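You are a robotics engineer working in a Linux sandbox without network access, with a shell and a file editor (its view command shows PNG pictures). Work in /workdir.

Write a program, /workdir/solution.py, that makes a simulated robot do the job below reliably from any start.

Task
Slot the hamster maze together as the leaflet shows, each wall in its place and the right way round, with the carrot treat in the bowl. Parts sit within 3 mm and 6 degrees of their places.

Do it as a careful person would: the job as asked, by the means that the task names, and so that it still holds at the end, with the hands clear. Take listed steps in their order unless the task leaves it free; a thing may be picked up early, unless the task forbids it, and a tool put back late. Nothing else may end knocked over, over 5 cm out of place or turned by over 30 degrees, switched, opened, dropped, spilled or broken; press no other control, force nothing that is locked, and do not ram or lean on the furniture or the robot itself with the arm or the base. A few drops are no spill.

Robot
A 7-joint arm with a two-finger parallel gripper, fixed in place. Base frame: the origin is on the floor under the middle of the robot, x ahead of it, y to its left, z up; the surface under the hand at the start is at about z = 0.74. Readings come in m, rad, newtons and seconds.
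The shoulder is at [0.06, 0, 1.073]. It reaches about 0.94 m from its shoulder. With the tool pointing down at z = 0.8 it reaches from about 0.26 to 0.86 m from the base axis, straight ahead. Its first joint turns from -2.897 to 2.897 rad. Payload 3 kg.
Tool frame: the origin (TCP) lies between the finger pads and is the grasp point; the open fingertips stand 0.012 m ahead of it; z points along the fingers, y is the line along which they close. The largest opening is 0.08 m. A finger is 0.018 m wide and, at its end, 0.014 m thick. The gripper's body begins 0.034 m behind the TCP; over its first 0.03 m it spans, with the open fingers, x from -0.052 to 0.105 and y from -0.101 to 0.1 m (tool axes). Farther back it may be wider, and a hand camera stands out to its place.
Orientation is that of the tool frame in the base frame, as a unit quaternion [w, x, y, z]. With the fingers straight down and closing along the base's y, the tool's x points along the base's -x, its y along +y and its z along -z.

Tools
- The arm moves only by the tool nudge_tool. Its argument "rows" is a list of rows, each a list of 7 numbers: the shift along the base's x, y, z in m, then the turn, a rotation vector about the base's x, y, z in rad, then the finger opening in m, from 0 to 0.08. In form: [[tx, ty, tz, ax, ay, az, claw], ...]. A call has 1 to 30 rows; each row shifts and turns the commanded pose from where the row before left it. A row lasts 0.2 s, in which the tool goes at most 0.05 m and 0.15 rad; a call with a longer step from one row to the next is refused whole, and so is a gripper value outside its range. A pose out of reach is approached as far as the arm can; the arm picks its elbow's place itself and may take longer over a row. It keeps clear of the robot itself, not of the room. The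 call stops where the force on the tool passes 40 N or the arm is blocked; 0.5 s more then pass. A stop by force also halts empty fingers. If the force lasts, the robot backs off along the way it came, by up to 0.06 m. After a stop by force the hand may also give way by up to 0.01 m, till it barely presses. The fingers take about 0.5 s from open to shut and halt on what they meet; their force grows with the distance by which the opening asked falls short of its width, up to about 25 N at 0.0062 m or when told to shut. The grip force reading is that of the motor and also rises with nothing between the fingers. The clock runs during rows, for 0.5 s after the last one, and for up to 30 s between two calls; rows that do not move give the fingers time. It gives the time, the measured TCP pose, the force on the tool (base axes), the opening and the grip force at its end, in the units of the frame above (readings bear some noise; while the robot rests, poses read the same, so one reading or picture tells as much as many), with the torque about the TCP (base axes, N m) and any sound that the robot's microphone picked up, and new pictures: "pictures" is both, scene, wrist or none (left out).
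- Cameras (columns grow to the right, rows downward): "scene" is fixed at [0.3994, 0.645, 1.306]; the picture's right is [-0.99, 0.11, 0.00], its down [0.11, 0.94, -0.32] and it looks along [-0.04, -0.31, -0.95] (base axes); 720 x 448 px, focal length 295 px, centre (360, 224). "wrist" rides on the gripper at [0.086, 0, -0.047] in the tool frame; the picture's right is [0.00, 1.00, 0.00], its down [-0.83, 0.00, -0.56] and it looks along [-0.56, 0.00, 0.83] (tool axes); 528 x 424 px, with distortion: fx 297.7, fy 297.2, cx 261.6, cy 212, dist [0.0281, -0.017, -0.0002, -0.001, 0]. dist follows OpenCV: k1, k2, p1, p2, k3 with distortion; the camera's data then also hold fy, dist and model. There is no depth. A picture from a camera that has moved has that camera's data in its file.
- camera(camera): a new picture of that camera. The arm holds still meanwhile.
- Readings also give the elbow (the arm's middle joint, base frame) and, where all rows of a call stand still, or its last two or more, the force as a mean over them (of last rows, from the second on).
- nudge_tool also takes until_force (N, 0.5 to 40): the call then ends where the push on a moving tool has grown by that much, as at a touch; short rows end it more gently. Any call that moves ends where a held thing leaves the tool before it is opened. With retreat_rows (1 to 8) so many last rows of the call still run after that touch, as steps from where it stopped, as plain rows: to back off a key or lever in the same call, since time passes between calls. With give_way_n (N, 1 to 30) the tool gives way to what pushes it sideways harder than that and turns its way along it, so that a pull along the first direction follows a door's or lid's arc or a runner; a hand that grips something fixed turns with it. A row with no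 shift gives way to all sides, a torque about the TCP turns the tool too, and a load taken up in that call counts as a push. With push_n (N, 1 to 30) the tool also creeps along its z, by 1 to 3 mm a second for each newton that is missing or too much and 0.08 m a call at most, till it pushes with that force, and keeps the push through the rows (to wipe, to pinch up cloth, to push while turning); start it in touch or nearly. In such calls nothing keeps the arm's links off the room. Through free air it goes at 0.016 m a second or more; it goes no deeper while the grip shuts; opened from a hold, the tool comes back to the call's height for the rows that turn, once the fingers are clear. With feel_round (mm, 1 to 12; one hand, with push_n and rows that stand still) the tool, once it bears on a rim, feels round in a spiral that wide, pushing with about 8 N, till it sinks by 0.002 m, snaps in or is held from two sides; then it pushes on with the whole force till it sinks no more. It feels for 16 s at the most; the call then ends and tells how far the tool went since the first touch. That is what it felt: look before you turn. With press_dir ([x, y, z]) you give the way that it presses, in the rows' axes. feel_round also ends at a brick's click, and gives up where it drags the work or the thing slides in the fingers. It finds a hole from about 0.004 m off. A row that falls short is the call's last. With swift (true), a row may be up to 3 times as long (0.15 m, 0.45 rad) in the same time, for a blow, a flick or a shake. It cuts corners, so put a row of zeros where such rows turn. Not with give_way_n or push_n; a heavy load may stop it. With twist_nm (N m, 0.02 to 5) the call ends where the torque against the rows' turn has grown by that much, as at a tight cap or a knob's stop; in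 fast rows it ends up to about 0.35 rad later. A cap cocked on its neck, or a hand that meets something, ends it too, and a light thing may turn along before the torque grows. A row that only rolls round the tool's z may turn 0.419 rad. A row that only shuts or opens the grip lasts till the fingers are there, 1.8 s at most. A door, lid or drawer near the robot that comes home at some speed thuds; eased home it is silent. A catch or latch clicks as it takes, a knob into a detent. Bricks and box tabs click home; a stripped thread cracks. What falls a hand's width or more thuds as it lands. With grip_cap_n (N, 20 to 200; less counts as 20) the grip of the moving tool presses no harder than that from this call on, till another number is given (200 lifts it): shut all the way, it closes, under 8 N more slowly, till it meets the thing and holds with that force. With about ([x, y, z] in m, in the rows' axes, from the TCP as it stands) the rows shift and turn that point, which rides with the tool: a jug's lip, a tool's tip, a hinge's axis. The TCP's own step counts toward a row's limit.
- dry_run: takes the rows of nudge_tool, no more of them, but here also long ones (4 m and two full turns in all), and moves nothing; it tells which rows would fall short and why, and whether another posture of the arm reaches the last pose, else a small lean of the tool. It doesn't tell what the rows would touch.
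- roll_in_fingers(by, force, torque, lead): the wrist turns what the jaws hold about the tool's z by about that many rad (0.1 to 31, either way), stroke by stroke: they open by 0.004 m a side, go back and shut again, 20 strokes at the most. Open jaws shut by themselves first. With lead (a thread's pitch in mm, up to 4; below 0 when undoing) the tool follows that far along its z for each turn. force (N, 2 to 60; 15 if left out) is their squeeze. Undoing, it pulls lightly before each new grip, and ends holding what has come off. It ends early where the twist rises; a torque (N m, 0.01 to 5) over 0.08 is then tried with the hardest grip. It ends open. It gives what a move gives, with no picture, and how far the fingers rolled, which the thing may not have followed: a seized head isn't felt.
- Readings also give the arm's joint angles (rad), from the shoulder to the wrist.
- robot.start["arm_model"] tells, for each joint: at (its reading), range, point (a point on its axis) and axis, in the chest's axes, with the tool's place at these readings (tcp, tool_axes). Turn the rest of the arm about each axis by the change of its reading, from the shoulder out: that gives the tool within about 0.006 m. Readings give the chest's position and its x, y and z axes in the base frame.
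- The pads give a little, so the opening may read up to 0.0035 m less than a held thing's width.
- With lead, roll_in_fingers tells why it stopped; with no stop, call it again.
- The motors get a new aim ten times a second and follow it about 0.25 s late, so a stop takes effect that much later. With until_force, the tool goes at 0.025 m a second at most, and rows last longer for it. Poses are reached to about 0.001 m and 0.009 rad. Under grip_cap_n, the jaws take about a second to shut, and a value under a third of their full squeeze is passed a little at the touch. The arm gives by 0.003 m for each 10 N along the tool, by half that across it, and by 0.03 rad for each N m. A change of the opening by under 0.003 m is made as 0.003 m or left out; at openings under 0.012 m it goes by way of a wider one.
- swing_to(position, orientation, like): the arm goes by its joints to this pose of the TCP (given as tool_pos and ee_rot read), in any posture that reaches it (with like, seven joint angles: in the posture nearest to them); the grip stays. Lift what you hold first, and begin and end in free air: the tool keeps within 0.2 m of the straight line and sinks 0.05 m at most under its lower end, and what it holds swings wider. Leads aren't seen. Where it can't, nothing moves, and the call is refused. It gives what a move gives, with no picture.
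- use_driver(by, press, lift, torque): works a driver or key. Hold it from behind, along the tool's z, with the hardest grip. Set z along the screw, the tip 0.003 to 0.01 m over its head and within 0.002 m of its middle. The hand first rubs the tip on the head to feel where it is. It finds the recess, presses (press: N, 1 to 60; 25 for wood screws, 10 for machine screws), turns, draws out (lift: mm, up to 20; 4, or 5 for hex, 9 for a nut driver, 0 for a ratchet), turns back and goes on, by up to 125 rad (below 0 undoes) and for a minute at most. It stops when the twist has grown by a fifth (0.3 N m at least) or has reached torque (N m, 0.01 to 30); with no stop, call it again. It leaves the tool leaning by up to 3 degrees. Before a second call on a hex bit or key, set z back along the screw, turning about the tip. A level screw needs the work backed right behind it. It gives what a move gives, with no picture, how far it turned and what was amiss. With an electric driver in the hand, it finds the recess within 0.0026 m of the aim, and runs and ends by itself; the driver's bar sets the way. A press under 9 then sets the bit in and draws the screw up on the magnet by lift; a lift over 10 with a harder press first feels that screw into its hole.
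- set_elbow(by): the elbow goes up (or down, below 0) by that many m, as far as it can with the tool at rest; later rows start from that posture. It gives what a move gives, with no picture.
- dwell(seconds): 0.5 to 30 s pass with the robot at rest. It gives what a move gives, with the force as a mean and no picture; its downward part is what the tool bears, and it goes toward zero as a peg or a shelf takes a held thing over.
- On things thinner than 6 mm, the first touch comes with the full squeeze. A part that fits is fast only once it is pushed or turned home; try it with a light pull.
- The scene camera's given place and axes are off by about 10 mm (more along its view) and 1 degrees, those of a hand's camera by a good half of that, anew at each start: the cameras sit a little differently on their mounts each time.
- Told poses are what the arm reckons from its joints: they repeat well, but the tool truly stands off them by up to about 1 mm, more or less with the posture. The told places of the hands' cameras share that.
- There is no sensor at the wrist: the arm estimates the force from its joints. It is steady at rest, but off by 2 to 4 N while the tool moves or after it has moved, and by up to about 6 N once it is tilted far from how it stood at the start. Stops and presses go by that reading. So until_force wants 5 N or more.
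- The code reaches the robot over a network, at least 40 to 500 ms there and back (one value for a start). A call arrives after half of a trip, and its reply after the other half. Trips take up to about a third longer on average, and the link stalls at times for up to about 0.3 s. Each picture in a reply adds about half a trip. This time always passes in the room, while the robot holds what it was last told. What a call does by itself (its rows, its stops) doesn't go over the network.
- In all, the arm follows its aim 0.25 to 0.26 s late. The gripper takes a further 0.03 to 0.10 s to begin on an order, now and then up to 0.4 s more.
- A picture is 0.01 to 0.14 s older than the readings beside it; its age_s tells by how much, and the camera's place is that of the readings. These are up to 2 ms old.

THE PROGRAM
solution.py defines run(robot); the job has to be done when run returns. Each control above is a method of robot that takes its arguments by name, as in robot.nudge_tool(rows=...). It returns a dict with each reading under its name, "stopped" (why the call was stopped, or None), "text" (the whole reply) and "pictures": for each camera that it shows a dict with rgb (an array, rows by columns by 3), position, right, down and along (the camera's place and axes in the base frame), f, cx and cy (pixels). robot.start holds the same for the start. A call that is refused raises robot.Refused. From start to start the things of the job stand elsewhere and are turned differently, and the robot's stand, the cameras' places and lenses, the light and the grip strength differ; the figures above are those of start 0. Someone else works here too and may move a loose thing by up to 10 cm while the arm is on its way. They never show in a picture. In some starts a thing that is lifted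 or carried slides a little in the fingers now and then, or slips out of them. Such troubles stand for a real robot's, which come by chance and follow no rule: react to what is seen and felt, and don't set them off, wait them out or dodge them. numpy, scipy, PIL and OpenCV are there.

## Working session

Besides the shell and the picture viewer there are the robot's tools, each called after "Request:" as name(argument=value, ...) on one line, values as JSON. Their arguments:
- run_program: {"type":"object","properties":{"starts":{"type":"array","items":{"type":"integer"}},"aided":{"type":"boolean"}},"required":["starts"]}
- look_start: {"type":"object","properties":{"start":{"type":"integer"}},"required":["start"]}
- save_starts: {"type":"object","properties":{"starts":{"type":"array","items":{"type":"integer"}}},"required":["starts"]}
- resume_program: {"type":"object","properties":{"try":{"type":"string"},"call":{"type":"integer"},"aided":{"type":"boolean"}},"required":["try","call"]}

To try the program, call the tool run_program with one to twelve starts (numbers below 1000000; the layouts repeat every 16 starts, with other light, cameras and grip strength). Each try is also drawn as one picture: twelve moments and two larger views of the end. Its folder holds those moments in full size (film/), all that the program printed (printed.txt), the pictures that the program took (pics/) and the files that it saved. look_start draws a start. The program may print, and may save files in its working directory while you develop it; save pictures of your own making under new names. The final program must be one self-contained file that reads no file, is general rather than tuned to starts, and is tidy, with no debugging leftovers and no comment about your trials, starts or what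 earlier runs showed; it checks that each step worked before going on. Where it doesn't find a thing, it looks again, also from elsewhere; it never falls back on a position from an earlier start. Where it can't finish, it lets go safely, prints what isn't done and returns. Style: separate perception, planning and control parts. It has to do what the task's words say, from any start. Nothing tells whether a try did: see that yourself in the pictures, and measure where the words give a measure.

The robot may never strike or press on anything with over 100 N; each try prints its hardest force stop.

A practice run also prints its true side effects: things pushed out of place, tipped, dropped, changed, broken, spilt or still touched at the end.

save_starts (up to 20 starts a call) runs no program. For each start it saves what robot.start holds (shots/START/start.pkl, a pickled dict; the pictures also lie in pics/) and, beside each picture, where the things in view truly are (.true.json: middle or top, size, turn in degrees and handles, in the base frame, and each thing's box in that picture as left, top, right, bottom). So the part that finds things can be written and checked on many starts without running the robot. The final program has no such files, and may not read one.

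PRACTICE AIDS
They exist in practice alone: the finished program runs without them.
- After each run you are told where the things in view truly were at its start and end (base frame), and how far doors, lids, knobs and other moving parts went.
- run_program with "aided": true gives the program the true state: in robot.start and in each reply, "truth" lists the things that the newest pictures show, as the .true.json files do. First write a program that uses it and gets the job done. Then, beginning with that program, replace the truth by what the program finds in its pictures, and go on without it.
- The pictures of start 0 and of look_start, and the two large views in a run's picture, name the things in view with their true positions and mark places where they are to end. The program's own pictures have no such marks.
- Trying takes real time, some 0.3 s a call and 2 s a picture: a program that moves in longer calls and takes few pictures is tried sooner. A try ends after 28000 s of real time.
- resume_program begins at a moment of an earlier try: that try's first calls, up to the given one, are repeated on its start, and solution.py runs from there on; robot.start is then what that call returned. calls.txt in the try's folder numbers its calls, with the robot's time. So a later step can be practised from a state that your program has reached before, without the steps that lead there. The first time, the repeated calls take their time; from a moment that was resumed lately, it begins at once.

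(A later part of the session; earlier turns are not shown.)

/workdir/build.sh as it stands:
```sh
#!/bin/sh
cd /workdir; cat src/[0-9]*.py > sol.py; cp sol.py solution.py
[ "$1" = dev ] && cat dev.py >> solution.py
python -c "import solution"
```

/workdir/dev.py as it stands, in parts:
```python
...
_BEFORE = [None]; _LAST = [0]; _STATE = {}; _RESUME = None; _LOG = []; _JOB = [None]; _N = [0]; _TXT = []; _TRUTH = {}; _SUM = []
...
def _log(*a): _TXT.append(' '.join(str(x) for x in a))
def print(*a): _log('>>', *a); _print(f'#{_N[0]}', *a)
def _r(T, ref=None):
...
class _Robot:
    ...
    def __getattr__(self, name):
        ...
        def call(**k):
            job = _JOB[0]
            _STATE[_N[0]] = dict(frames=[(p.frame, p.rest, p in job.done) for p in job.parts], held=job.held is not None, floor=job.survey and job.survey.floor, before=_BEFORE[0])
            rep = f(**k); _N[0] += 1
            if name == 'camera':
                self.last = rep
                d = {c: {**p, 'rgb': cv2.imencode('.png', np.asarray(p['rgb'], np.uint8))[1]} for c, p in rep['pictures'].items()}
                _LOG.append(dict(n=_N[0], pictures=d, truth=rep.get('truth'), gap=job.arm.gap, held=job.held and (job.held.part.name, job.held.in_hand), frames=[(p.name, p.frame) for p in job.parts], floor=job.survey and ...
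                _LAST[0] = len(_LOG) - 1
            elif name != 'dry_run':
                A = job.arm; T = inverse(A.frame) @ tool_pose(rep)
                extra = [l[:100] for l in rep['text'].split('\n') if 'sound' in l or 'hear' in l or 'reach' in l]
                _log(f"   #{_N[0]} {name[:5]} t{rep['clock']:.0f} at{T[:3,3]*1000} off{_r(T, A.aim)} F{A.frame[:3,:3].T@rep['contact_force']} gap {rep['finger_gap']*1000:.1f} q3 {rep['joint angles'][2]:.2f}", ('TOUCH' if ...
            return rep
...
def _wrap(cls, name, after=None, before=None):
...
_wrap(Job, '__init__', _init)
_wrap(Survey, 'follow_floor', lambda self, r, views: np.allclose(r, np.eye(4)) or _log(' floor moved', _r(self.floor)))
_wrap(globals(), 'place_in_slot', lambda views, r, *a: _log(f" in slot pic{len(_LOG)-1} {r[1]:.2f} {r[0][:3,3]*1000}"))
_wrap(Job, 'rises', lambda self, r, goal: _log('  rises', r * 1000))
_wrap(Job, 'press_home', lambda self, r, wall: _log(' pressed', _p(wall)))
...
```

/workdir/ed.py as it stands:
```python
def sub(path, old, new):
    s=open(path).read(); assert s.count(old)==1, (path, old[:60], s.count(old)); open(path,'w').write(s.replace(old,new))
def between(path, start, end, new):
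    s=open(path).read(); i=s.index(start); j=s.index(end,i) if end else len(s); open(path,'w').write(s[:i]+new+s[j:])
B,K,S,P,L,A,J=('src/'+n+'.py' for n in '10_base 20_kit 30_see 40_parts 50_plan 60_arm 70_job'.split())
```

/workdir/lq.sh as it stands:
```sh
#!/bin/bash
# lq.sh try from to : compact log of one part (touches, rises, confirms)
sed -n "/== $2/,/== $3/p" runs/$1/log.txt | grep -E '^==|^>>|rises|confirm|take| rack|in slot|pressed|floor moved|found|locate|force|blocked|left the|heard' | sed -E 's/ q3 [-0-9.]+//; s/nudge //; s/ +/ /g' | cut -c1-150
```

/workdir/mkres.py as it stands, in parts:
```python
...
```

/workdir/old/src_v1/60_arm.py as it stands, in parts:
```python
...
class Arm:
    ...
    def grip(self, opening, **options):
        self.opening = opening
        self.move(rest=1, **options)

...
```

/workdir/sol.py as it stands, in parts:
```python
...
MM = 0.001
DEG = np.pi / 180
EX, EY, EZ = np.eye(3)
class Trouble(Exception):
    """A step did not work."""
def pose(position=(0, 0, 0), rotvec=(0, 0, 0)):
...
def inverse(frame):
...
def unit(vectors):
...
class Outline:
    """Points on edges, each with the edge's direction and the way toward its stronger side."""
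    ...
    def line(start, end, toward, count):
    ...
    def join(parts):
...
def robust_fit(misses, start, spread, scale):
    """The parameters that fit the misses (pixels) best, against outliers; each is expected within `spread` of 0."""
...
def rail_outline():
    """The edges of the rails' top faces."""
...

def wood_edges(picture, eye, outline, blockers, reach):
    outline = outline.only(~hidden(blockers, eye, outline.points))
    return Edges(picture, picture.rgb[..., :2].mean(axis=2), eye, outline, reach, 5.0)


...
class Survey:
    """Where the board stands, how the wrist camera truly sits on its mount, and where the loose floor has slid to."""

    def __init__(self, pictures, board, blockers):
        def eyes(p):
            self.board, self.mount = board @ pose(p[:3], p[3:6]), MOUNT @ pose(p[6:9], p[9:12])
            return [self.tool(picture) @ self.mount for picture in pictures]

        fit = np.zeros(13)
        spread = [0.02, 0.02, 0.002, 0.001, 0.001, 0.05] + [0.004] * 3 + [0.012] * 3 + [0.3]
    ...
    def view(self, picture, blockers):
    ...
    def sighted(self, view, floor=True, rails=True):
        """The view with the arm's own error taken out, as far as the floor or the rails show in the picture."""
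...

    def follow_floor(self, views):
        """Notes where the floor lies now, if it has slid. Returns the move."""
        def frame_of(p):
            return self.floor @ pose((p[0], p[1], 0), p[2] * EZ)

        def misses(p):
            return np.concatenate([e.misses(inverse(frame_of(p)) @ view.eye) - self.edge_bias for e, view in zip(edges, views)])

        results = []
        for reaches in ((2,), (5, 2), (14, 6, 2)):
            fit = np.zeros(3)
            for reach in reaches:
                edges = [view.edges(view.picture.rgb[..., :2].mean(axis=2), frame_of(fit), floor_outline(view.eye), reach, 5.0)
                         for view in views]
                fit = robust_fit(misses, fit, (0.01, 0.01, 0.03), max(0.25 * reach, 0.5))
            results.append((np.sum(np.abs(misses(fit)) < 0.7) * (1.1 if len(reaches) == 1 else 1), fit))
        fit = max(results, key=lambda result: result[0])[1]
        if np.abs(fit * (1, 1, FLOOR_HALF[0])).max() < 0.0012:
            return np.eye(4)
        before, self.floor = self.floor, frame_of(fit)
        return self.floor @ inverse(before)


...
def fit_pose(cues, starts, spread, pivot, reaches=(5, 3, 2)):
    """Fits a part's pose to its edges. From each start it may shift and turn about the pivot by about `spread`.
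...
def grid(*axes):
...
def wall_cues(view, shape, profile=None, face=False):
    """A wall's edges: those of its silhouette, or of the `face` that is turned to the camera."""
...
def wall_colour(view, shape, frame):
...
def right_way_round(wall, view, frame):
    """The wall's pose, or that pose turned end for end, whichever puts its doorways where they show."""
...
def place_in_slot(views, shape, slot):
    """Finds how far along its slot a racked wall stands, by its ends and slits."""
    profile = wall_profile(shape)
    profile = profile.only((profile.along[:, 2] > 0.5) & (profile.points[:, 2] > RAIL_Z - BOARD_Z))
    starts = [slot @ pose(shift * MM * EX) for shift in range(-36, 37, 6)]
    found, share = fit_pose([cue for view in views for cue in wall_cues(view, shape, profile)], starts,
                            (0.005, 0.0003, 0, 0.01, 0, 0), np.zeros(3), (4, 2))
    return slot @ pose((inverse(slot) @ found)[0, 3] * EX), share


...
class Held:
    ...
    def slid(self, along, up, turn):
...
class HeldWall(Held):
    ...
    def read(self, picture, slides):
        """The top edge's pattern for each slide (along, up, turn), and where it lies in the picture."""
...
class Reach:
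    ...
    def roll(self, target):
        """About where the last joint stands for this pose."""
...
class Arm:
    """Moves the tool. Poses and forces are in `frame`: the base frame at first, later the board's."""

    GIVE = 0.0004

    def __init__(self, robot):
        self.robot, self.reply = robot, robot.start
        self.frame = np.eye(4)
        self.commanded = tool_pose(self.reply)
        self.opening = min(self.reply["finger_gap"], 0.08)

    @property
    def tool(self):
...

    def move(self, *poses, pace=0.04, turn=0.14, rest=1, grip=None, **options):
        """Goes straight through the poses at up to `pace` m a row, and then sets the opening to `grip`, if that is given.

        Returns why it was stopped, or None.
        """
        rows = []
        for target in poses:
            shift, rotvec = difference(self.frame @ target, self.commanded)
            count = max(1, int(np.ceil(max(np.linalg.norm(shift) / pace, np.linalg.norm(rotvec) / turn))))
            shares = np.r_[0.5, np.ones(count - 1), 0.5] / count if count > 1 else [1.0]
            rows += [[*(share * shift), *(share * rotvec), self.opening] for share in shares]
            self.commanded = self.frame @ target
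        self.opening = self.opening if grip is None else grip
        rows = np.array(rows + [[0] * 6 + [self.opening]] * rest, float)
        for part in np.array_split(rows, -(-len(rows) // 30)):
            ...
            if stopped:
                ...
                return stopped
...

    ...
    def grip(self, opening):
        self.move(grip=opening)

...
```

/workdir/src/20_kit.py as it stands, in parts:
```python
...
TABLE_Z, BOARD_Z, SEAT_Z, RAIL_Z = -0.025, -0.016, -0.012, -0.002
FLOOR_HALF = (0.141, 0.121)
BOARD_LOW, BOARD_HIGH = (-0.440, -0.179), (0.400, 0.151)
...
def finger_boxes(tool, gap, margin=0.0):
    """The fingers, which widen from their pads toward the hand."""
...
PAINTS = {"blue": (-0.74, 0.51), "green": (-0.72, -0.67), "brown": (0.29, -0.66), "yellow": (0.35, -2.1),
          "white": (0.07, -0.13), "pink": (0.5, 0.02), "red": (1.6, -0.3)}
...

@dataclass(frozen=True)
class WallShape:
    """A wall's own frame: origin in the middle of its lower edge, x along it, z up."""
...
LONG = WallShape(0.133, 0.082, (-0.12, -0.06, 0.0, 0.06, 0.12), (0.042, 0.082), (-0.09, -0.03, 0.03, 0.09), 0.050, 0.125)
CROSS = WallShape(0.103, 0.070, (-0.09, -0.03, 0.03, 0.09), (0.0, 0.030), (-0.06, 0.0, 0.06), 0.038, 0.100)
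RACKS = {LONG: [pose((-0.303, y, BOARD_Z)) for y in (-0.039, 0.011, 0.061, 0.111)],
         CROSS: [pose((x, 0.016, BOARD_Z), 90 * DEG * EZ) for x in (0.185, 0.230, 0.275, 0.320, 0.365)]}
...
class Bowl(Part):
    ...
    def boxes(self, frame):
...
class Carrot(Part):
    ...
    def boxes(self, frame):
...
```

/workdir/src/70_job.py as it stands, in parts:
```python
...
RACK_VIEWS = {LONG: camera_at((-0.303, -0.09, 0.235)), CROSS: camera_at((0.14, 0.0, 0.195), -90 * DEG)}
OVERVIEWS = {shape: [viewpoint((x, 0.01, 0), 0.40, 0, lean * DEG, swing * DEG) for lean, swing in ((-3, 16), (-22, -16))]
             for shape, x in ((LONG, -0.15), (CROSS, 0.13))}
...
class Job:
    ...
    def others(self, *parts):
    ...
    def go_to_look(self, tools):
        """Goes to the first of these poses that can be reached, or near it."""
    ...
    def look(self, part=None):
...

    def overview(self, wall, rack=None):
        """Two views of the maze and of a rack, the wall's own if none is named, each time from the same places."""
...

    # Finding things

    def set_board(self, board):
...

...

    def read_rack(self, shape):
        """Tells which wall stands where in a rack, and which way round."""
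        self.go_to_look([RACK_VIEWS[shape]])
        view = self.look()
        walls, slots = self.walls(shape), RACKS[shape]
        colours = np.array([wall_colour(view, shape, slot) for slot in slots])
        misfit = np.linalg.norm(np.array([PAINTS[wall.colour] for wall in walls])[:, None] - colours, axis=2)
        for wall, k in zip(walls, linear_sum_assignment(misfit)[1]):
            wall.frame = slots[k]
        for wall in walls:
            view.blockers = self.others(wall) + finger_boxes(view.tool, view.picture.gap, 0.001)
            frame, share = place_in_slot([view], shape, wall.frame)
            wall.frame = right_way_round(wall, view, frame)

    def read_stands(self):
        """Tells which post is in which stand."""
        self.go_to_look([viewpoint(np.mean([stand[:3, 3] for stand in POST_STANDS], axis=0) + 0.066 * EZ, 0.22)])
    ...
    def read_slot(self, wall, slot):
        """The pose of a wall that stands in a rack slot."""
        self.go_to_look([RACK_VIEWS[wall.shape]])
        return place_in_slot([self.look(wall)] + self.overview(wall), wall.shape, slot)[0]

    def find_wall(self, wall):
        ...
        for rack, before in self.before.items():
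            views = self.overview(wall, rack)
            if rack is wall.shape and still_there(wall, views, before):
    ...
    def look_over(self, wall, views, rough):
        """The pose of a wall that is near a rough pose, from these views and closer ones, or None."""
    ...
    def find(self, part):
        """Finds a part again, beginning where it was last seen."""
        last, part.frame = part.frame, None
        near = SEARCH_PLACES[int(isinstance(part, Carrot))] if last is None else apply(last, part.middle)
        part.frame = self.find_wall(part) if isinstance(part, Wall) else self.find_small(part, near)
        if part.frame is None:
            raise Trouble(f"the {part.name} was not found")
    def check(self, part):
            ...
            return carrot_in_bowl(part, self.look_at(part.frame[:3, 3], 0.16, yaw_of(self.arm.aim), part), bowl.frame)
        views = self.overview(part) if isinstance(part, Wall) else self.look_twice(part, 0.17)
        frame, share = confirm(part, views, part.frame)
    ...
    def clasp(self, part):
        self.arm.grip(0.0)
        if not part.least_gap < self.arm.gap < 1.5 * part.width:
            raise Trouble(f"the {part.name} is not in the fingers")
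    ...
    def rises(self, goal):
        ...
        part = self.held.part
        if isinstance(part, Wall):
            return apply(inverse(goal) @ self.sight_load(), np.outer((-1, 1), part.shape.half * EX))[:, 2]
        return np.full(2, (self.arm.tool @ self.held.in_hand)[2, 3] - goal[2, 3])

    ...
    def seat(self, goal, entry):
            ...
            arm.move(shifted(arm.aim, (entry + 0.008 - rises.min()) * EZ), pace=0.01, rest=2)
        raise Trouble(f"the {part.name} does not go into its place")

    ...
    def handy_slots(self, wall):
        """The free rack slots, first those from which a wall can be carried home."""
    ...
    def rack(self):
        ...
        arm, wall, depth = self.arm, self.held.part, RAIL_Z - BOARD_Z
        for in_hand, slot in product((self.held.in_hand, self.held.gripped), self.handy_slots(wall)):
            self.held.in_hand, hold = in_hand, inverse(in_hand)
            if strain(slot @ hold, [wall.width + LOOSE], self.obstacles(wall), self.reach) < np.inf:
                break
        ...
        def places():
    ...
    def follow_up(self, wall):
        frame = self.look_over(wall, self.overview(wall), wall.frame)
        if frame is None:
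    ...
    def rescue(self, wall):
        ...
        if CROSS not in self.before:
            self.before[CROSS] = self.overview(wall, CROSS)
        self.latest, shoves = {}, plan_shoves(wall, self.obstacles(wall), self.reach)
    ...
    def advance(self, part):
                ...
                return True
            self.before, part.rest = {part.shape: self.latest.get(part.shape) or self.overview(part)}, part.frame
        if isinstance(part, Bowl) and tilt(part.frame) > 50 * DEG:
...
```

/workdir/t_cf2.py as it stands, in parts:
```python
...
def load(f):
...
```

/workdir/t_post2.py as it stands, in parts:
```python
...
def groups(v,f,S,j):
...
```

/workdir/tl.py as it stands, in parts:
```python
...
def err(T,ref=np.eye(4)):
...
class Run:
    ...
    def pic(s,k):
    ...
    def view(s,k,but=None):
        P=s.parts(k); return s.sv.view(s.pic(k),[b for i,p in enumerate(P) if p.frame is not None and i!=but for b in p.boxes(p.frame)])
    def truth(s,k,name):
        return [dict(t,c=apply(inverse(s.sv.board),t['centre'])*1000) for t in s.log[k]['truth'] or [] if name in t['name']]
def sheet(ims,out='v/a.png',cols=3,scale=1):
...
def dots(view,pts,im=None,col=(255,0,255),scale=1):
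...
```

View /workdir/v/a.png

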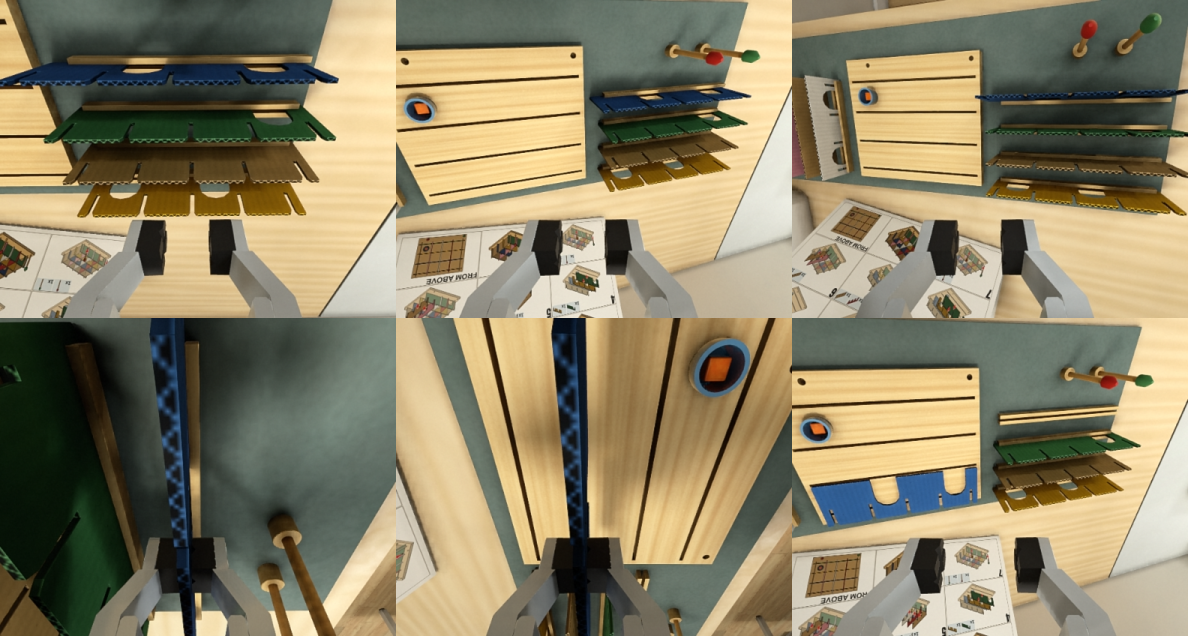

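```bash
cd /workdir; sed -n '/== blue long/,/== brown long/p' runs/042_start130/log.txt | sed -E 's/ q3 [-0-9.]+//; s/nudge //; s/ +/ /g; s/ off\[[^]]*\] \[[^]]*\]//; s/ (roll|pitch|yaw) / /g' | cut -c1-130 | sed -n '66,190p' | grep -v -E 'overview|set_e' | awk '{printf "%s%s", $0, (/measure/?" |":"\n")}'; grep -h 'force on the tool' runs/04[2]*/log.txt runs/024*/log.txt runs/021*/log.txt | sed -E 's/ +/ /g' | cut -c1-130
```

```text
 #136 t314 at[ 231.9 -129.2 233.5] F[-2.1 -1.5 1.3] gap 54.4 
 #138 t317 at[356. -57.1 233.9] F[ 0.1 -0.8 1.8] gap 54.4 
 locate pic47 0.81 c[274.8 -60.3 56.3] -179.9 -90.3 0.1
 pinch c[274.8 -60.3 56.3] -179.9 -90.3 0.1 hold[-60. 0. 62.] 54
 #140 t345 at[ 334.6 -121.4 55.9] F[-1.1 -0.9 -1.6] gap 44.5 
 #141 t348 at[334.5 -80.5 56.5] F[ 0.3 -2.6 -2.8] gap 44.5 
 #142 t349 at[336.1 -79.1 63.7] F[ 0.3 -0.7 9.8] gap 12.8 
 #143 t351 at[334.9 -78.4 76.2] F[2.2 4. 7.5] gap 8.0 
 #144 t354 at[334.4 -80.4 119.3] F[-1.5 -1.1 -1.8] gap 3.8 
 #145 t355 at[334.4 -80.4 119.2] F[-1.5 -1.2 -1.8] gap 3.8 
 #146 t358 at[334.5 -80.3 138.7] F[-0.1 0.8 -3. ] gap 3.8 
 rack
 #147 t363 at[-243.5 -43.3 87.7] F[ 1. -1.2 2.7] gap 3.8 
 #148 t366 at[-243. -43.6 48.2] F[ 0.8 -2.4 3.5] gap 3.8 
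 #149 t369 at[-244.1 -43.4 45. ] F[-1.4 -2.4 8.7] gap 3.8 
 #151 t371 at[-242.9 -43.4 49. ] F[-0.6 -1.4 -2. ] gap 3.8 
 pic49 measure 0.97 True slid [ 0. 0. -0.] [0. 0. 0.] | sight c[-301.6 -43.7 42.7] 179.7 -0.1 0.0 
 #153 t373 at[-244. -41.4 49.1] F[ 3.9 -8.6 -0.1] gap 3.8 
 pic50 measure 0.86 True slid [-0. 0. 0.1] [ 0. -0. 0.] | sight c[-302.9 -42.1 42.9] 180.0 0.8 0.1 
 #155 t375 at[-243.9 -40.1 49.2] F[ 1.8 -12.7 2.7] gap 4.2 
 pic51 measure 0.80 True slid [ 0. 0. -0.] [0. 0. 0.] | sight c[-303. -41.3 42.8] -179.8 0.7 -0.1 
 #157 t377 at[-244.1 -38.6 49.1] F[ 1. -14.6 4. ] gap 4.8 
 #158 t379 at[-244.9 -40.9 44.9] F[-0.1 -7.7 4. ] gap 3.8 TOUCH
 pic52 measure 0.94 True slid [-1.6 0. 0.5] [ 0. -0.7 0. ] | sight c[-302.9 -41.5 38. ] 179.7 1.3 0.8 
 rises [14.9 11.1]
 #160 t383 at[-245.3 -40.8 44.6] F[-0.4 -8.7 5. ] gap 3.8 
 #161 t384 at[-245.6 -40.9 44.7] F[-0.4 -6.8 3.1] gap 3.8 TOUCH
 pic53 measure 0.96 True slid [-0.1 0. -0. ] [0. 0.1 0. ] | sight c[-304.5 -41.7 38.2] 179.6 1.4 0.1 
 rises [13.5 12.9]
 #163 t387 at[-245.2 -40.4 51.7] F[ 2.1 -7.3 -3.2] gap 3.8 
 pic54 measure 0.95 True slid [-2.3 0. 0.7] [ 0. -1. 0.] | sight c[-302.6 -40.5 45.1] 179.7 1.2 0.9 
 #165 t389 at[-245.1 -39.8 51.1] F[ 2. -11. 3.9] gap 4.2 
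 pic55 measure 0.80 True slid [ 0. 0. -0.] [0. 0. 0.] | sight c[-304.1 -40.1 45.6] -180.0 0.4 -0.5 
 #167 t391 at[-245.2 -39. 49.3] F[ 0.7 -11.9 5.6] gap 4.5 
 pic56 measure 0.80 True slid [ 0. 0. -0.] [0. 0. 0.] | sight c[-304. -39.4 43.7] -180.0 0.3 -0.4 
 #169 t393 at[-245.3 -38.7 48.6] F[ -0.7 -12.4 4.3] gap 4.5 
 #170 t395 at[-244.4 -40.9 45.7] F[ 0.1 -8.2 1.9] gap 3.8 TOUCH
 pic57 measure 0.96 True slid [-2.5 0. 0.8] [ 0. -1.1 0. ] | sight c[-301.5 -40.7 38.8] 179.7 0.5 1.2 
 rises [16.5 11.2]
 #172 t397 at[-245.5 -40.8 48.4] F[ 0.3 -6.2 -2.3] gap 3.8 
 #173 t398 at[-246.3 -41.1 46.7] F[ 0.4 -3.9 0.3] gap 3.8 TOUCH
 pic58 measure 0.95 True slid [-2.7 0. 0.9] [ 0. -1.2 0. ] | sight c[-303.3 -41. 39.7] 179.7 0.4 1.3 
 rises [17.8 11.7]
 #175 t401 at[-246.6 -40.7 49.7] F[ 0.3 -3.5 -2.2] gap 3.8 
 #176 t402 at[-247.4 -40.6 48.3] F[-1.8 -4.2 0.3] gap 3.8 TOUCH
 pic59 measure 0.84 True slid [-0. 0. 0.1] [ 0. -0. 0.] | sight c[-306.2 -41. 42.2] 179.7 0.7 0.2 
 rises [17.6 16.7]
 #178 t404 at[-246.7 -40.4 52.2] F[ 0.5 -8.2 -1.1] gap 3.8 
 pic60 measure 0.83 True slid [-0. 0. 0.1] [ 0. -0. 0.] | sight c[-305.8 -40.3 46.6] 179.8 0.5 -0.0 
 #180 t407 at[-244.9 -40. 50.4] F[-3. -8.8 3.7] gap 3.8 
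 pic61 measure 0.81 True slid [-0. 0. 0.1] [ 0. -0. 0.] | sight c[-304. -40.3 44.8] 179.9 0.5 -0.1 
 #182 t409 at[-244.1 -40.2 48.7] F[-1.5 -9.3 3.6] gap 3.8 
 pic62 measure 0.80 True slid [ 0. 0. -0.] [0. 0. 0.] | sight c[-302.9 -40.8 42.9] 180.0 -0.1 0.2 
 #184 t411 at[-244.1 -39.9 48.7] F[-1.4 -9.7 4.1] gap 4.2 
 #185 t412 at[-244. -40.9 46.9] F[ 0.6 -3.3 1.6] gap 3.8 TOUCH
 pic63 measure 0.82 True slid [-0. 0. 0.1] [ 0. -0. 0.] | sight c[-302.7 -40.6 41.2] 179.7 0.3 0.1 
 rises [16.4 16. ]
 #187 t415 at[-244. -40.6 46.9] F[ 1.6 -4.7 4.4] gap 3.8 
 #188 t417 at[-244.1 -40.8 47. ] F[ 2. -4. 2.5] gap 3.8 TOUCH
 pic64 measure 0.81 True slid [-0. 0. 0.1] [ 0. -0. 0.] | sight c[-303.1 -40.6 41.1] 179.7 0.2 0.2 
 rises [16.5 15.7]
 #190 t419 at[-244.5 -40.5 52.6] F[-1.2 -4.1 -3.4] gap 3.8 
 pic65 measure 0.81 True slid [-0. 0. 0.1] [ 0. -0. 0.] | sight c[-303.2 -40.6 46.8] 179.8 0.3 -0.1 
 #192 t421 at[-244.1 -39.8 49.8] F[-1.5 -1.2 2.1] gap 3.8 TOUCH
>> blue long wall: it met something on its way
 rack
>> blue long wall: no slot can be reached with the blue long wall
 #193 t423 at[-243.5 -40.4 47.4] F[-0.2 -0.7 1.5] gap 3.8 TOUCH
 #194 t425 at[-243.6 -39.4 47.5] F[-1.3 -1.1 2.6] gap 13.1 
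 #195 t427 at[-244.2 -40. 87.6] F[0.9 0.2 2.1] gap 13.1 
 #196 t428 at[-243.9 -39.9 87.5] F[0.9 0.3 2. ] gap 33.0 
 #197 t430 at[-243.6 -40.1 160.1] F[-0.6 0.6 -0.1] gap 33.0 
 #198 t434 at[-64.4 -67.6 300.3] F[ 0. 1.2 -0. ] gap 33.0 
 #200 t438 at[-239.1 39. 308.2] F[ 0.3 -0.8 0.1] gap 33.0 
 floor moved [-0.5 4.9 0. ] [ 0. 0. -0.6]
 search pic67 c[-297.2 -41.7 27. ] 179.3 7.2 0.5
 #202 t447 at[-341.8 -107.8 205.6] F[-0.3 1.9 0.9] gap 33.0 
 #204 t451 at[-217.6 -35.2 205.4] F[-2.1 -0.4 1.6] gap 33.0 
 locate pic69 0.66 c[-300.6 -39.6 25. ] 179.3 1.8 0.3
 found pic69 c[-300.6 -39.6 25. ] 179.3 1.8 0.3 
 take c[-300.6 -39.6 25. ] 179.3 1.8 0.3 hold [-40. 0. 62.] lean -0 
 #206 t462 at[-260.9 -37.6 88.3] F[-0.9 0.3 2.7] gap 24.0 
 #207 t465 at[-261.2 -37.9 46.5] F[-0.1 0.4 1.2] gap 24.0 
 #208 t466 at[-261.1 -38.4 46.4] F[0.7 0.2 1.6] gap 3.8 
 #210 t468 at[-261.5 -38.1 61.4] F[-0.3 0.5 -0.7] gap 3.8 
 #211 t473 at[-150.8 4.8 184.7] F[-2.3 -1.1 -0.1] gap 3.8 
 #212 t477 at[-40.3 48.3 112.8] F[ 0.7 -0.9 1.4] gap 3.8 
 #213 t479 at[-39.2 46.4 112.5] F[-0.5 1. 1.6] gap 3.8 
 pic71 measure 0.97 True slid [-0.6 0. -0.3] [ 0. -0.3 0. ] | sight c[ 1. 45.8 91.6] -0.6 0.1 -0.5 
 #215 t483 at[-40.3 46.1 65.8] F[ 0.9 -0.3 1.8] gap 3.8 
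 pic72 measure 0.97 True slid [-0.6 0. -0.3] [ 0. -0.3 0. ] | sight c[-0.5 45.3 44.7] -0.6 0.1 -0.0 
 #217 t485 at[-40.6 46.8 66.3] F[1.2 0.9 2.8] gap 3.8 
 pic73 measure 0.97 True slid [-0.7 0. -0.3] [ 0. -0.4 0. ] | sight c[-0.4 46.3 44.7] -0.6 0.1 -0.1 
 #219 t487 at[-39.2 46.1 67. ] F[0.2 1.6 0.7] gap 3.8 
 #220 t490 at[-38.4 46.7 48.4] F[ 2.8 -1.7 7.7] gap 3.8 
 pic74 measure 0.95 True slid [-1.2 0. -0.4] [ 0. -0.4 0. ] | sight c[ 1.4 46. 26.8] -0.6 -0.4 0.7 
 rises [-0.4 -3.9]
 #222 t492 at[-38.7 46.6 48.3] F[-0.1 -0.6 1.3] gap 13.1 
 #223 t494 at[-39.8 46.1 85.7] F[ 2. -0.7 -2. ] gap 13.1 
 #224 t499 at[-64.2 -68.3 300.6] F[-0.5 0.1 1.6] gap 13.1 
 #226 t502 at[-238.8 37.7 308.2] F[-0.2 -1.5 2.1] gap 13.1 
 #38 nudge t73 at[ 91. -49.3 14.6] off[0.2 0.3 4.5] [-0.3 0.3 0. ] F[0.8 0.7 0.4] gap 32.8 q3 -0.09 row 11: the force on the tool 
 #96 nudge t186 at[-258.2 -34.9 49.3] off[-1.2 4.1 3.3] [ 0.4 0.1 -1.3] F[ 0.7 -0.6 0.4] gap 4.8 q3 0.54 row 1: the force on the t
```

```bash
cd /workdir; cat > t_x.py <<'EOF'
from t_cf2 import *
R=load('runs/042_start130'); txt=open(R.dir+'/log.txt').read()
def follow(views, outline_of):
    def frame_of(p): return pose((p[0],p[1],0),p[2]*EZ)
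    def misses(p): return np.concatenate([e.misses(inverse(frame_of(p))@v.eye)-R.sv.edge_bias for e,v in zip(edges,views)])
    out=[]
    for st in grid([0],np.arange(-12,13,3)*MM,[0]):
        fit=st
        for reach in (3,2):
            edges=[v.edges(v.picture.rgb[...,:2].mean(axis=2),frame_of(fit),outline_of(v.eye),reach,5.) for v in views]
            fit=robust_fit(misses,fit,(.01,.01,.03),max(.25*reach,.5))
        out.append((np.sum(np.abs(misses(fit))<.7),fit))
    n,fit=max(out,key=lambda r:r[0]); return n,fit*(1000,1000,1/DEG)
for m in list(re.finditer(r'overview pics (\d+) (\d+)',txt))[:14]:
    views=[R.view(int(k)) for k in m.groups()]
    print(m.groups(),'floor',*follow(views,floor_outline),'rails',*follow(views,lambda e:rail_outline()))
ims=[]
for k in (6,32):
    v=R.view(k); im=dots(v,rail_outline().points,scale=2); ims.append(im[80:330,100:1000])
v=R.view(35); im=dots(v,rail_outline().points,scale=1)
sheet(ims,cols=1)
EOF
python t_x.py
```

```text
('27', '28') floor 613 [ 0.2   0.11 -0.01] rails 138 [-0.09 -0.01  0.01]
('30', '31') floor 610 [ 0.3   0.28 -0.05] rails 107 [-0.03 -9.73  0.07]
('33', '34') floor 618 [ 0.24  0.37 -0.03] rails 108 [-0.3   0.05 -0.08]
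('37', '38') floor 474 [-0.35  3.21 -0.45] rails 108 [-0.64  3.49 -0.5 ]
('41', '42') floor 464 [-0.41  3.36 -0.43] rails 129 [ 0.14  3.51 -0.48]
('44', '45') floor 611 [-0.52  3.27 -0.45] rails 105 [-0.56  3.54 -0.52]
('66', '67') floor 610 [-0.49  4.88 -0.59] rails 59 [-0.99  5.27 -0.65]
('75', '76') floor 537 [-0.75  4.92 -0.6 ] rails 87 [-1.27  5.36 -0.64]
('114', '115') floor 556 [-0.69 -0.11  0.05] rails 164 [-0.79 -0.13 -0.01]
('121', '122') floor 404 [-0.48 -0.12  0.07] rails 216 [-0.58 -0.01 -0.  ]
('128', '129') floor 369 [-0.3  -0.21  0.06] rails 245 [-0.54 -0.05  0.02]
('136', '137') floor 279 [-0.66 -0.15  0.04] rails 280 [-0.61  0.   -0.02]
('138', '139') floor 297 [-0.53 -0.17  0.1 ] rails 215 [-0.03 -0.13  0.02]
('145', '146') floor 277 [-0.45 -0.31  0.07] rails 253 [-0.1  -0.32  0.03]
```

View /workdir/v/a.png

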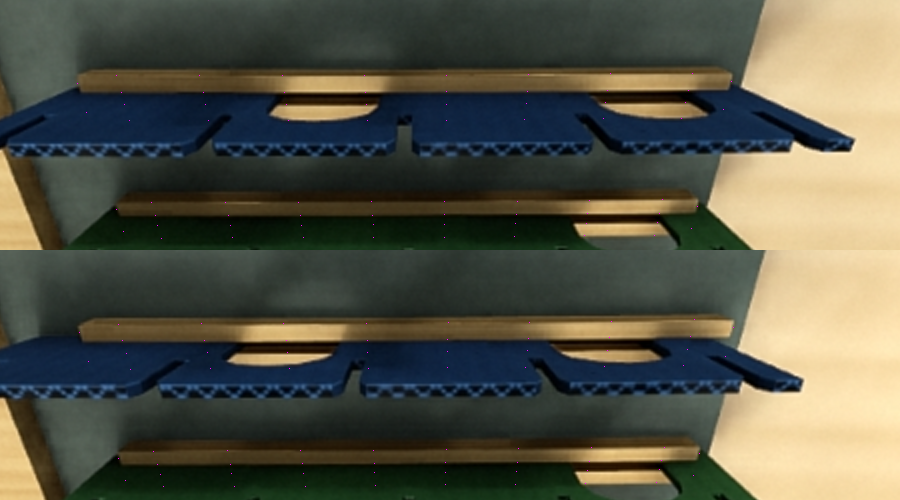

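```bash
cd /workdir; cat > e.py <<'EOF'
from ed import *
sub(S, '''def wood_edges(picture, eye, outline, blockers, reach):''', '''def board_outline(eye):
    """The rails, and the edges of the board that stand out against the table from this camera pose."""
    corners = np.array([(BOARD_LOW[0], BOARD_LOW[1]), (BOARD_HIGH[0], BOARD_LOW[1]), BOARD_HIGH, (BOARD_LOW[0], BOARD_HIGH[1])])
    corners, parts = np.c_[corners, np.full(4, BOARD_Z)], [rail_outline()]
    for start, end in zip(corners, np.roll(corners, -1, axis=0)):
        outward = np.cross(unit(end - start), EZ)
        if (start - eye[:3, 3]) @ outward > 0:
            parts.append(Outline.line(start, end, outward, 60))
    return Outline.join(parts)


def wood_edges(picture, eye, outline, blockers, reach):''')
between(S, '    def follow_floor(self, views):', '@dataclass\nclass View', '''    def slid_to(self, views, last, outline_for):
        """Where the board or the floor lies now. Tiny moves are put down to the arm's own error."""
        def frame_of(p):
            return last @ pose((p[0], p[1], 0), p[2] * EZ)

        def misses(p):
            return np.concatenate([e.misses(inverse(frame_of(p)) @ view.eye) - self.edge_bias for e, view in zip(edges, views)])

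        results = []
        for reaches in ((2,), (5, 2), (14, 6, 2)):
            fit = np.zeros(3)
            for reach in reaches:
                edges = [view.edges(view.picture.rgb[..., :2].mean(axis=2), frame_of(fit), outline_for(view.eye), reach, 5.0)
                         for view in views]
                fit = robust_fit(misses, fit, (0.01, 0.01, 0.03), max(0.25 * reach, 0.5))
            results.append((np.sum(np.abs(misses(fit)) < 0.7) * (1.1 if len(reaches) == 1 else 1), fit))
        fit = max(results, key=lambda result: result[0])[1]
        return frame_of(fit) if np.abs(fit * (1, 1, FLOOR_HALF[0])).max() > 0.0012 else last

    def follow(self, pictures, blockers):
        """Notes where the board lies now, and the floor on it. Returns the floor's move on the board."""
        before = self.floor
        self.board = self.board @ self.slid_to([self.view(picture, blockers) for picture in pictures], np.eye(4), board_outline)
        self.floor = self.slid_to([self.view(picture, blockers) for picture in pictures], before, floor_outline)
        return self.floor @ inverse(before)


''')
sub(S, '''    """Where the board stands, how the wrist camera truly sits on its mount, and where the loose floor has slid to."""''',
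 '''    """Where the loose board lies, where the loose floor lies on it, and how the wrist camera truly sits on its mount."""''')
between(J, '    def overview(self, wall, rack=None):', '    # Finding things', '''    def overview(self, rack, part=None):
        """Two views of the maze and of a rack, each time from the same places. They also show whether anything has slid."""
        pictures = []
        for tool in OVERVIEWS[rack]:
            self.go_to_look([tool])
            pictures.append(self.arm.look())
        move = self.survey.follow(pictures, self.others(part))
        self.set_board(self.survey.board)
        for placed in self.done:
            placed.frame = move @ placed.frame
        self.latest = {rack: [self.survey.view(picture, self.others(part)) for picture in pictures]}
        return [self.survey.sighted(view) for view in self.latest[rack]]

''')
between(J, '    def read_rack(self, shape):', '    def read_stands', '''    def read_rack(self, shape):
        """Tells which wall stands where in a rack, and which way round."""
        views = self.overview(shape)
        self.go_to_look([RACK_VIEWS[shape]])
        close = self.look()
        walls, slots = self.walls(shape), RACKS[shape]
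        colours = np.array([wall_colour(close, shape, slot) for slot in slots])
        misfit = np.linalg.norm(np.array([PAINTS[wall.colour] for wall in walls])[:, None] - colours, axis=2)
        for wall, k in zip(walls, linear_sum_assignment(misfit)[1]):
            wall.frame = slots[k]
        for wall in walls:
            for view in views + [close]:
                view.blockers = self.others(wall) + finger_boxes(view.tool, view.picture.gap, 0.001)
            wall.frame = right_way_round(wall, close, place_in_slot(views + [close], shape, wall.frame))

''')
sub(J, '''        self.go_to_look([RACK_VIEWS[wall.shape]])
        return place_in_slot([self.look(wall)] + self.overview(wall), wall.shape, slot)[0]''',
'''        views = self.overview(wall.shape, wall)
        self.go_to_look([RACK_VIEWS[wall.shape]])
        return place_in_slot(views + [self.look(wall)], wall.shape, slot)''')
sub(P, '''    found, share = fit_pose([cue for view in views for cue in wall_cues(view, shape, profile)], starts,
                            (0.005, 0.0003, 0, 0.01, 0, 0), np.zeros(3), (4, 2))
    return slot @ pose((inverse(slot) @ found)[0, 3] * EX), share''',
'''    found, _ = fit_pose([cue for view in views for cue in wall_cues(view, shape, profile)], starts,
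                        (0.005, 0.0003, 0, 0.01, 0, 0), np.zeros(3), (4, 2))
    return slot @ pose((inverse(slot) @ found)[0, 3] * EX)''')
sub(J, "views = self.overview(wall, rack)", "views = self.overview(rack, wall)")
sub(J, "views = self.overview(part) if isinstance(part, Wall) else", "views = self.overview(part.shape, part) if isinstance(part, Wall) else")
sub(J, "self.look_over(wall, self.overview(wall), wall.frame)", "self.look_over(wall, self.overview(wall.shape, wall), wall.frame)")
sub(J, "self.before[CROSS] = self.overview(wall, CROSS)", "self.before[CROSS] = self.overview(CROSS, wall)")
sub(J, "self.latest.get(part.shape) or self.overview(part)}", "self.latest.get(part.shape) or self.overview(part.shape)}")
sub(J, '''        last, part.frame = part.frame, None
''', '''        last, part.frame = part.frame, None
        if last is not None and not isinstance(part, Wall):
            self.overview(LONG)
''')
sub(J, '''        self.arm.grip(0.0)
        if not part.least_gap < self.arm.gap < 1.5 * part.width:''', '''        if self.arm.grip(0.0):
            raise Trouble(f"the {part.name} stood in the way of a finger")
        if not part.least_gap < self.arm.gap < 1.5 * part.width:''')
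sub(A, '''        self.move(grip=opening)''', '''        self.opening = opening
        return self.move()''')
sub(A, '''    def move(self, *poses, pace=0.04, turn=0.14, rest=1, grip=None, **options):
        """Goes straight through the poses at up to `pace` m a row, and then sets the opening to `grip`, if that is given.

        Returns why it was stopped, or None.
        """''', '''    def move(self, *poses, pace=0.04, rest=1, **options):
        """Goes straight through the poses at up to `pace` m a row. Returns why it was stopped, or None."""''')
sub(A, "np.linalg.norm(rotvec) / turn", "np.linalg.norm(rotvec) / self.TURN_A_ROW")
sub(A, "    GIVE = 0.0004\n", "    GIVE, TURN_A_ROW = 0.0004, 0.14\n")
sub(A, '''        self.opening = self.opening if grip is None else grip
''', '')
sub(J, '''        raise Trouble(f"the {part.name} does not go into its place")''', '''        if isinstance(part, Wall):
            self.overview(part.shape, part)
        raise Trouble(f"the {part.name} does not go into its place")''')
sub(J, '''        for in_hand, slot in product((self.held.in_hand, self.held.gripped), self.handy_slots(wall)):
            self.held.in_hand, hold = in_hand, inverse(in_hand)
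''', '''        for along, in_hand, slot in product((0, 0.02, -0.02), (self.held.in_hand, self.held.gripped), self.handy_slots(wall)):
            self.held.in_hand, hold, slot = in_hand, inverse(in_hand), slot @ pose(along * EX)
''')
s=open('dev.py').read()
s=s.replace('''_wrap(Survey, 'follow_floor', lambda self, r, views: np.allclose(r, np.eye(4)) or _log(' floor moved', _r(self.floor)))''',
'''_wrap(Survey, 'slid_to', lambda self, r, views, last, o: r is last or _log(' ' + o.__name__[:5], 'moved', _r(r)))''')
s=s.replace('''{r[1]:.2f} {r[0][:3,3]*1000}"))
_wrap(Job, 'rises\'''','''{r[:3,3]*1000}"))
_wrap(Job, 'rises\'''')
s=s.replace("floor=job.survey and job.survey.floor))","floor=job.survey and job.survey.floor, board=job.arm.frame))")
s=s.replace("floor=job.survey and job.survey.floor, before=_BEFORE[0])","floor=job.survey and job.survey.floor, before=_BEFORE[0], board=job.arm.frame)")
open('dev.py','w').write(s)
EOF
python e.py; ./build.sh dev; grep -n "overview(" src/70_job.py; grep -n "turn=\|grip=" src/*.py d*.py | head; cat mkres.py; cat > t_x.py <<'EOF'
from t_cf2 import *
for f in sorted(glob.glob('runs/042*')):
    R=load(f); txt=open(R.dir+'/log.txt').read(); out=[]; t=time.time()
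    for m in list(re.finditer(r'overview pics (\d+) (\d+)',txt)):
        ks=[int(k) for k in m.groups()]; bl=[b for p in R.parts(ks[0]) if p.frame is not None for b in p.boxes(p.frame)]
        b0=R.sv.board; mv=R.sv.follow([R.pic(k) for k in ks],bl)
        e=np.r_[err(R.sv.board,b0)[[0,1,5]],err(mv)[[0,1,5]]]; out.append('.' if np.abs(e).max()<1e-6 else f"{ks[0]}{e}")
    print(f[-3:],*out,round((time.time()-t)/max(1,len(out)),2))
EOF
python t_x.py
```

```text
92:    def overview(self, rack, part=None):
129:        views = self.overview(shape)
167:        views = self.overview(wall.shape, wall)
174:            views = self.overview(rack, wall)
196:            self.overview(LONG)
207:        views = self.overview(part.shape, part) if isinstance(part, Wall) else self.look_twice(part, 0.17)
319:            self.overview(part.shape, part)
527:        frame = self.look_over(wall, self.overview(wall.shape, wall), wall.frame)
535:            self.before[CROSS] = self.overview(CROSS, wall)
560:            self.before, part.rest = {part.shape: self.latest.get(part.shape) or self.overview(part.shape)}, part.frame
"""mkres.py TRY CALL [extra.py]: dev build that resumes from a logged state."""
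import sys,pickle,base64,glob,os
os.system('./build.sh dev')
d=glob.glob(f'runs/{sys.argv[1]}')[0]; call=int(sys.argv[2]); L=pickle.load(open(d+'/log.pkl','rb'))
st=L['state'][call]
import numpy as np
import re
before=None; txt=open(d+'/log.txt').read(); txt=txt[:txt.index(f'#{max(n for n in map(int,re.findall(r"#(\d+) ",txt)) if n<=call)} ')]
if 'wall' in txt[txt.rindex('== '):].split('\n')[0] and ' take' in txt[txt.rindex('== '):]:
    ks=[int(k) for k in re.findall(r'overview pics (\d+) (\d+)',txt[:txt.rindex(' take')])[-1]]
    n=int(re.search(r'#(\d+) ',txt[txt.rindex(' take'):]).group(1))
    before=dict(logs=[L['log'][k] for k in ks],frames=L['state'][n-1]['frames']); print('before',ks)
blob=base64.b64encode(pickle.dumps(dict(before=before,call=call,survey={**L['survey'],'floor':np.eye(4) if st.get('floor') is None else st['floor']},frames=st['frames'],start=L['start']))).decode()
s=open('solution.py').read()+f"\n_RESUME = {blob!r}\n"
for f in sys.argv[3:]: s+=open(f).read()
open('solution.py','w').write(s); print(os.path.basename(d),[int(x[2]) for x in st['frames']])
124 . . . . . . . . . . . 0.3
125 . . . . . . . . . . . 0.26
126 27[ 1.2  -0.03 -0.    0.    0.    0.  ] . . . . 58[-1.3  -0.16 -0.01  0.    0.    0.  ] . . . . . . 0.26
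127 . . . . . . . . . . . . . . 0.28
128 . . . . . . . . . . . 0.28
129 . . . . . . . . . . . . 0.29
130 . . . 37[ 0.24  3.39 -0.51  0.    0.    0.  ] . . 66[-0.24  1.87 -0.1   0.    0.    0.  ] . 114[-0.11 -5.25  0.61  0.    0.    0.  ] . . . . . . . . . 0.28
131 0.0
132 . . . . . . . . . . . . . 0.29
133 0.0
134 . . . . . . . . . . . 0.29
135 . . . . . . . . . . . 0.29
```

```bash
cd /workdir; sed -i 's/FLOOR_HALF\[0\])).max() > 0.0012 else last/FLOOR_HALF[0])).max() > 0.0016 else last/' src/30_see.py
sed -i "s/survey={\*\*L\['survey'\],/survey={**L['survey'],'board':st.get('board',L['survey']['board']),/" mkres.py
python - <<'EOF'
s=open('/workdir/tl.py').read()
s=s.replace("        P=s.parts(k); return s.sv.view","        P=s.parts(k)\n        if k>4: s.sv.board=s.log[k].get('board',s.sv.board); s.sv.floor=s.log[k]['floor']\n        return s.sv.view")
open('/workdir/tl.py','w').write(s)
EOF
./build.sh dev; for s in 126 129 132; do echo "--- $s"; ./lq.sh 042_start$s "blue long" "zzz" | grep -v take | sed -E 's/confirm pic[0-9]+ [a-z ]+//; s/ yaw.*//' | awk '{printf "%s%s", (/^==/?"\n":""), $0}'; echo; done
```

```text
--- 126

== blue long wall (call 70) rises [0.3 0.8] 0.67 c[ 0. 41.1 28.9]
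== brown long wall (call 95) rises [ 0.8 -0.1] 0.72 c[ -0.2 100.6 29.1]
== green long wall (call 117) rises [12.6 12.9] rises [0.6 0.9] 0.54 c[ 0. -79.3 28.5]
== yellow long wall (call 141) rises [0.1 0.4] 0.65 c[ 0.4 -19.2 29.1]
== white cross wall (call 164) rises [-0.4 -0.7] 0.69 c[-0.7 12.4 35.4]
== red cross wall (call 189) rises [-0.4 -0.5] 0.60 c[-59.6 12. 34.9]
== brown cross wall (call 210) rises [-2.6 0.1] 0.68 c[-120.2 11.4 34.7]
== brown cross wall (call 232) rises [-2. 0.3] 0.61 c[119. 10.6 34.7]
== pink cross wall (call 253)>> pink cross wall: it slid in the fingers rack rises [-0.2 -1.4] in slot pic97 0.64 [275. 18.2 -16. ] rises [-1.2 -0.6] 0.46 c[59.3 12.2 35.1]
== red post (call 301) rises [12.7 12.7] rises [0.7 0.7] 0.61 c[ 89.9 -108.7 48.7]
== green post (call 331) rises [11.9 11.9] rises [-0.2 -0.2] 0.60 c[-126.1 -106.7 48.9] 0.62 c[-125.9 -109.2 48.9]>> The maze is complete.
--- 129

== blue long wall (call 68) rises [-0.5 0. ] 0.84 c[-0.2 39.4 28.9]
== brown long wall (call 93) rises [-0.3 -0. ] 0.82 c[ 0.6 99.8 28.9]
== green long wall (call 114) rises [-0. -0.] 0.71 c[ -0.4 -78.9 28.9]
== yellow long wall (call 134) rack rises [-0.4 -0.1] in slot pic58 0.70 [-304.9 11. -16. ] rises [-0.5 -0.4] 0.63 c[ -0.1 -18.4 28.9]
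== white cross wall (call 181) rises [0.2 0.2] 0.72 c[-0.9 12.5 35.2]
== red cross wall (call 207) rises [0.2 0.3] 0.74 c[-59.9 11.7 35. ]
== brown cross wall (call 228) rises [0.4 0.3] 0.72 c[-119.5 11.9 34.9]
== brown cross wall (call 248) rises [0.2 0.1] 0.64 c[119.8 11. 35. ]
== pink cross wall (call 269) rises [0.1 0. ] 0.65 c[59.9 12.4 34.9]
== red post (call 290) rises [-0.5 -0.5] 0.61 c[ 88.6 -112. 48.9] 0.69 c[ 90.3 -108. 48.9]
== green post (call 322) rises [1.7 1.7] 0.66 c[-126. -109.4 49.1]>> The maze is complete.
--- 132

== blue long wall (call 67) rises [-0.1 -0.4] 0.67 c[-0.3 42.1 29. ]
== brown long wall (call 91) rises [-0.2 -0.6] 0.67 c[ 0.1 100.9 29.1]
== green long wall (call 112) rises [-0.7 -0.8] 0.57 c[ -0.3 -78.8 28.6]
== yellow long wall (call 132) rises [-0.8 -1.3] 0.61 c[ -0.3 -19.3 28.8]
== white cross wall (call 151) rises [0.2 0.2] 0.69 c[-1.1 12. 35.3]
== red cross wall (call 177) rack rises [-0.3 0.4] in slot pic74 0.66 [185. 16.3 -16. ] rises [-0.6 -1. ] 0.60 c[-59.6 11.4 34.9]
== brown cross wall (call 224) rises [0.3 0.2] 0.61 c[-119.4 12.3 34.7]
== brown cross wall (call 246) rack rises [0.1 0. ] in slot pic97 0.68 [185. 17.4 -16. ] rises [-0.1 -0.2] 0.52 c[120.5 11.7 35.3]
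== pink cross wall (call 293) rises [0.4 0.2] 0.47 c[59.9 12.2 35.1]
== red post (call 314) rises [-0.5 -0.5] 0.62 c[ 89.7 -108.4 48.7]
== green post (call 335) rises [-0.1 -0.1] 0.59 c[-125.7 -106.7 48.9] 0.60 c[-126.5 -109.3 48.4]>> The maze is complete.
```

```bash
cd /workdir; cp -r src old/src_ctx10b; ./build.sh dev; python -c "import sol"
```

```text
(no output)
```

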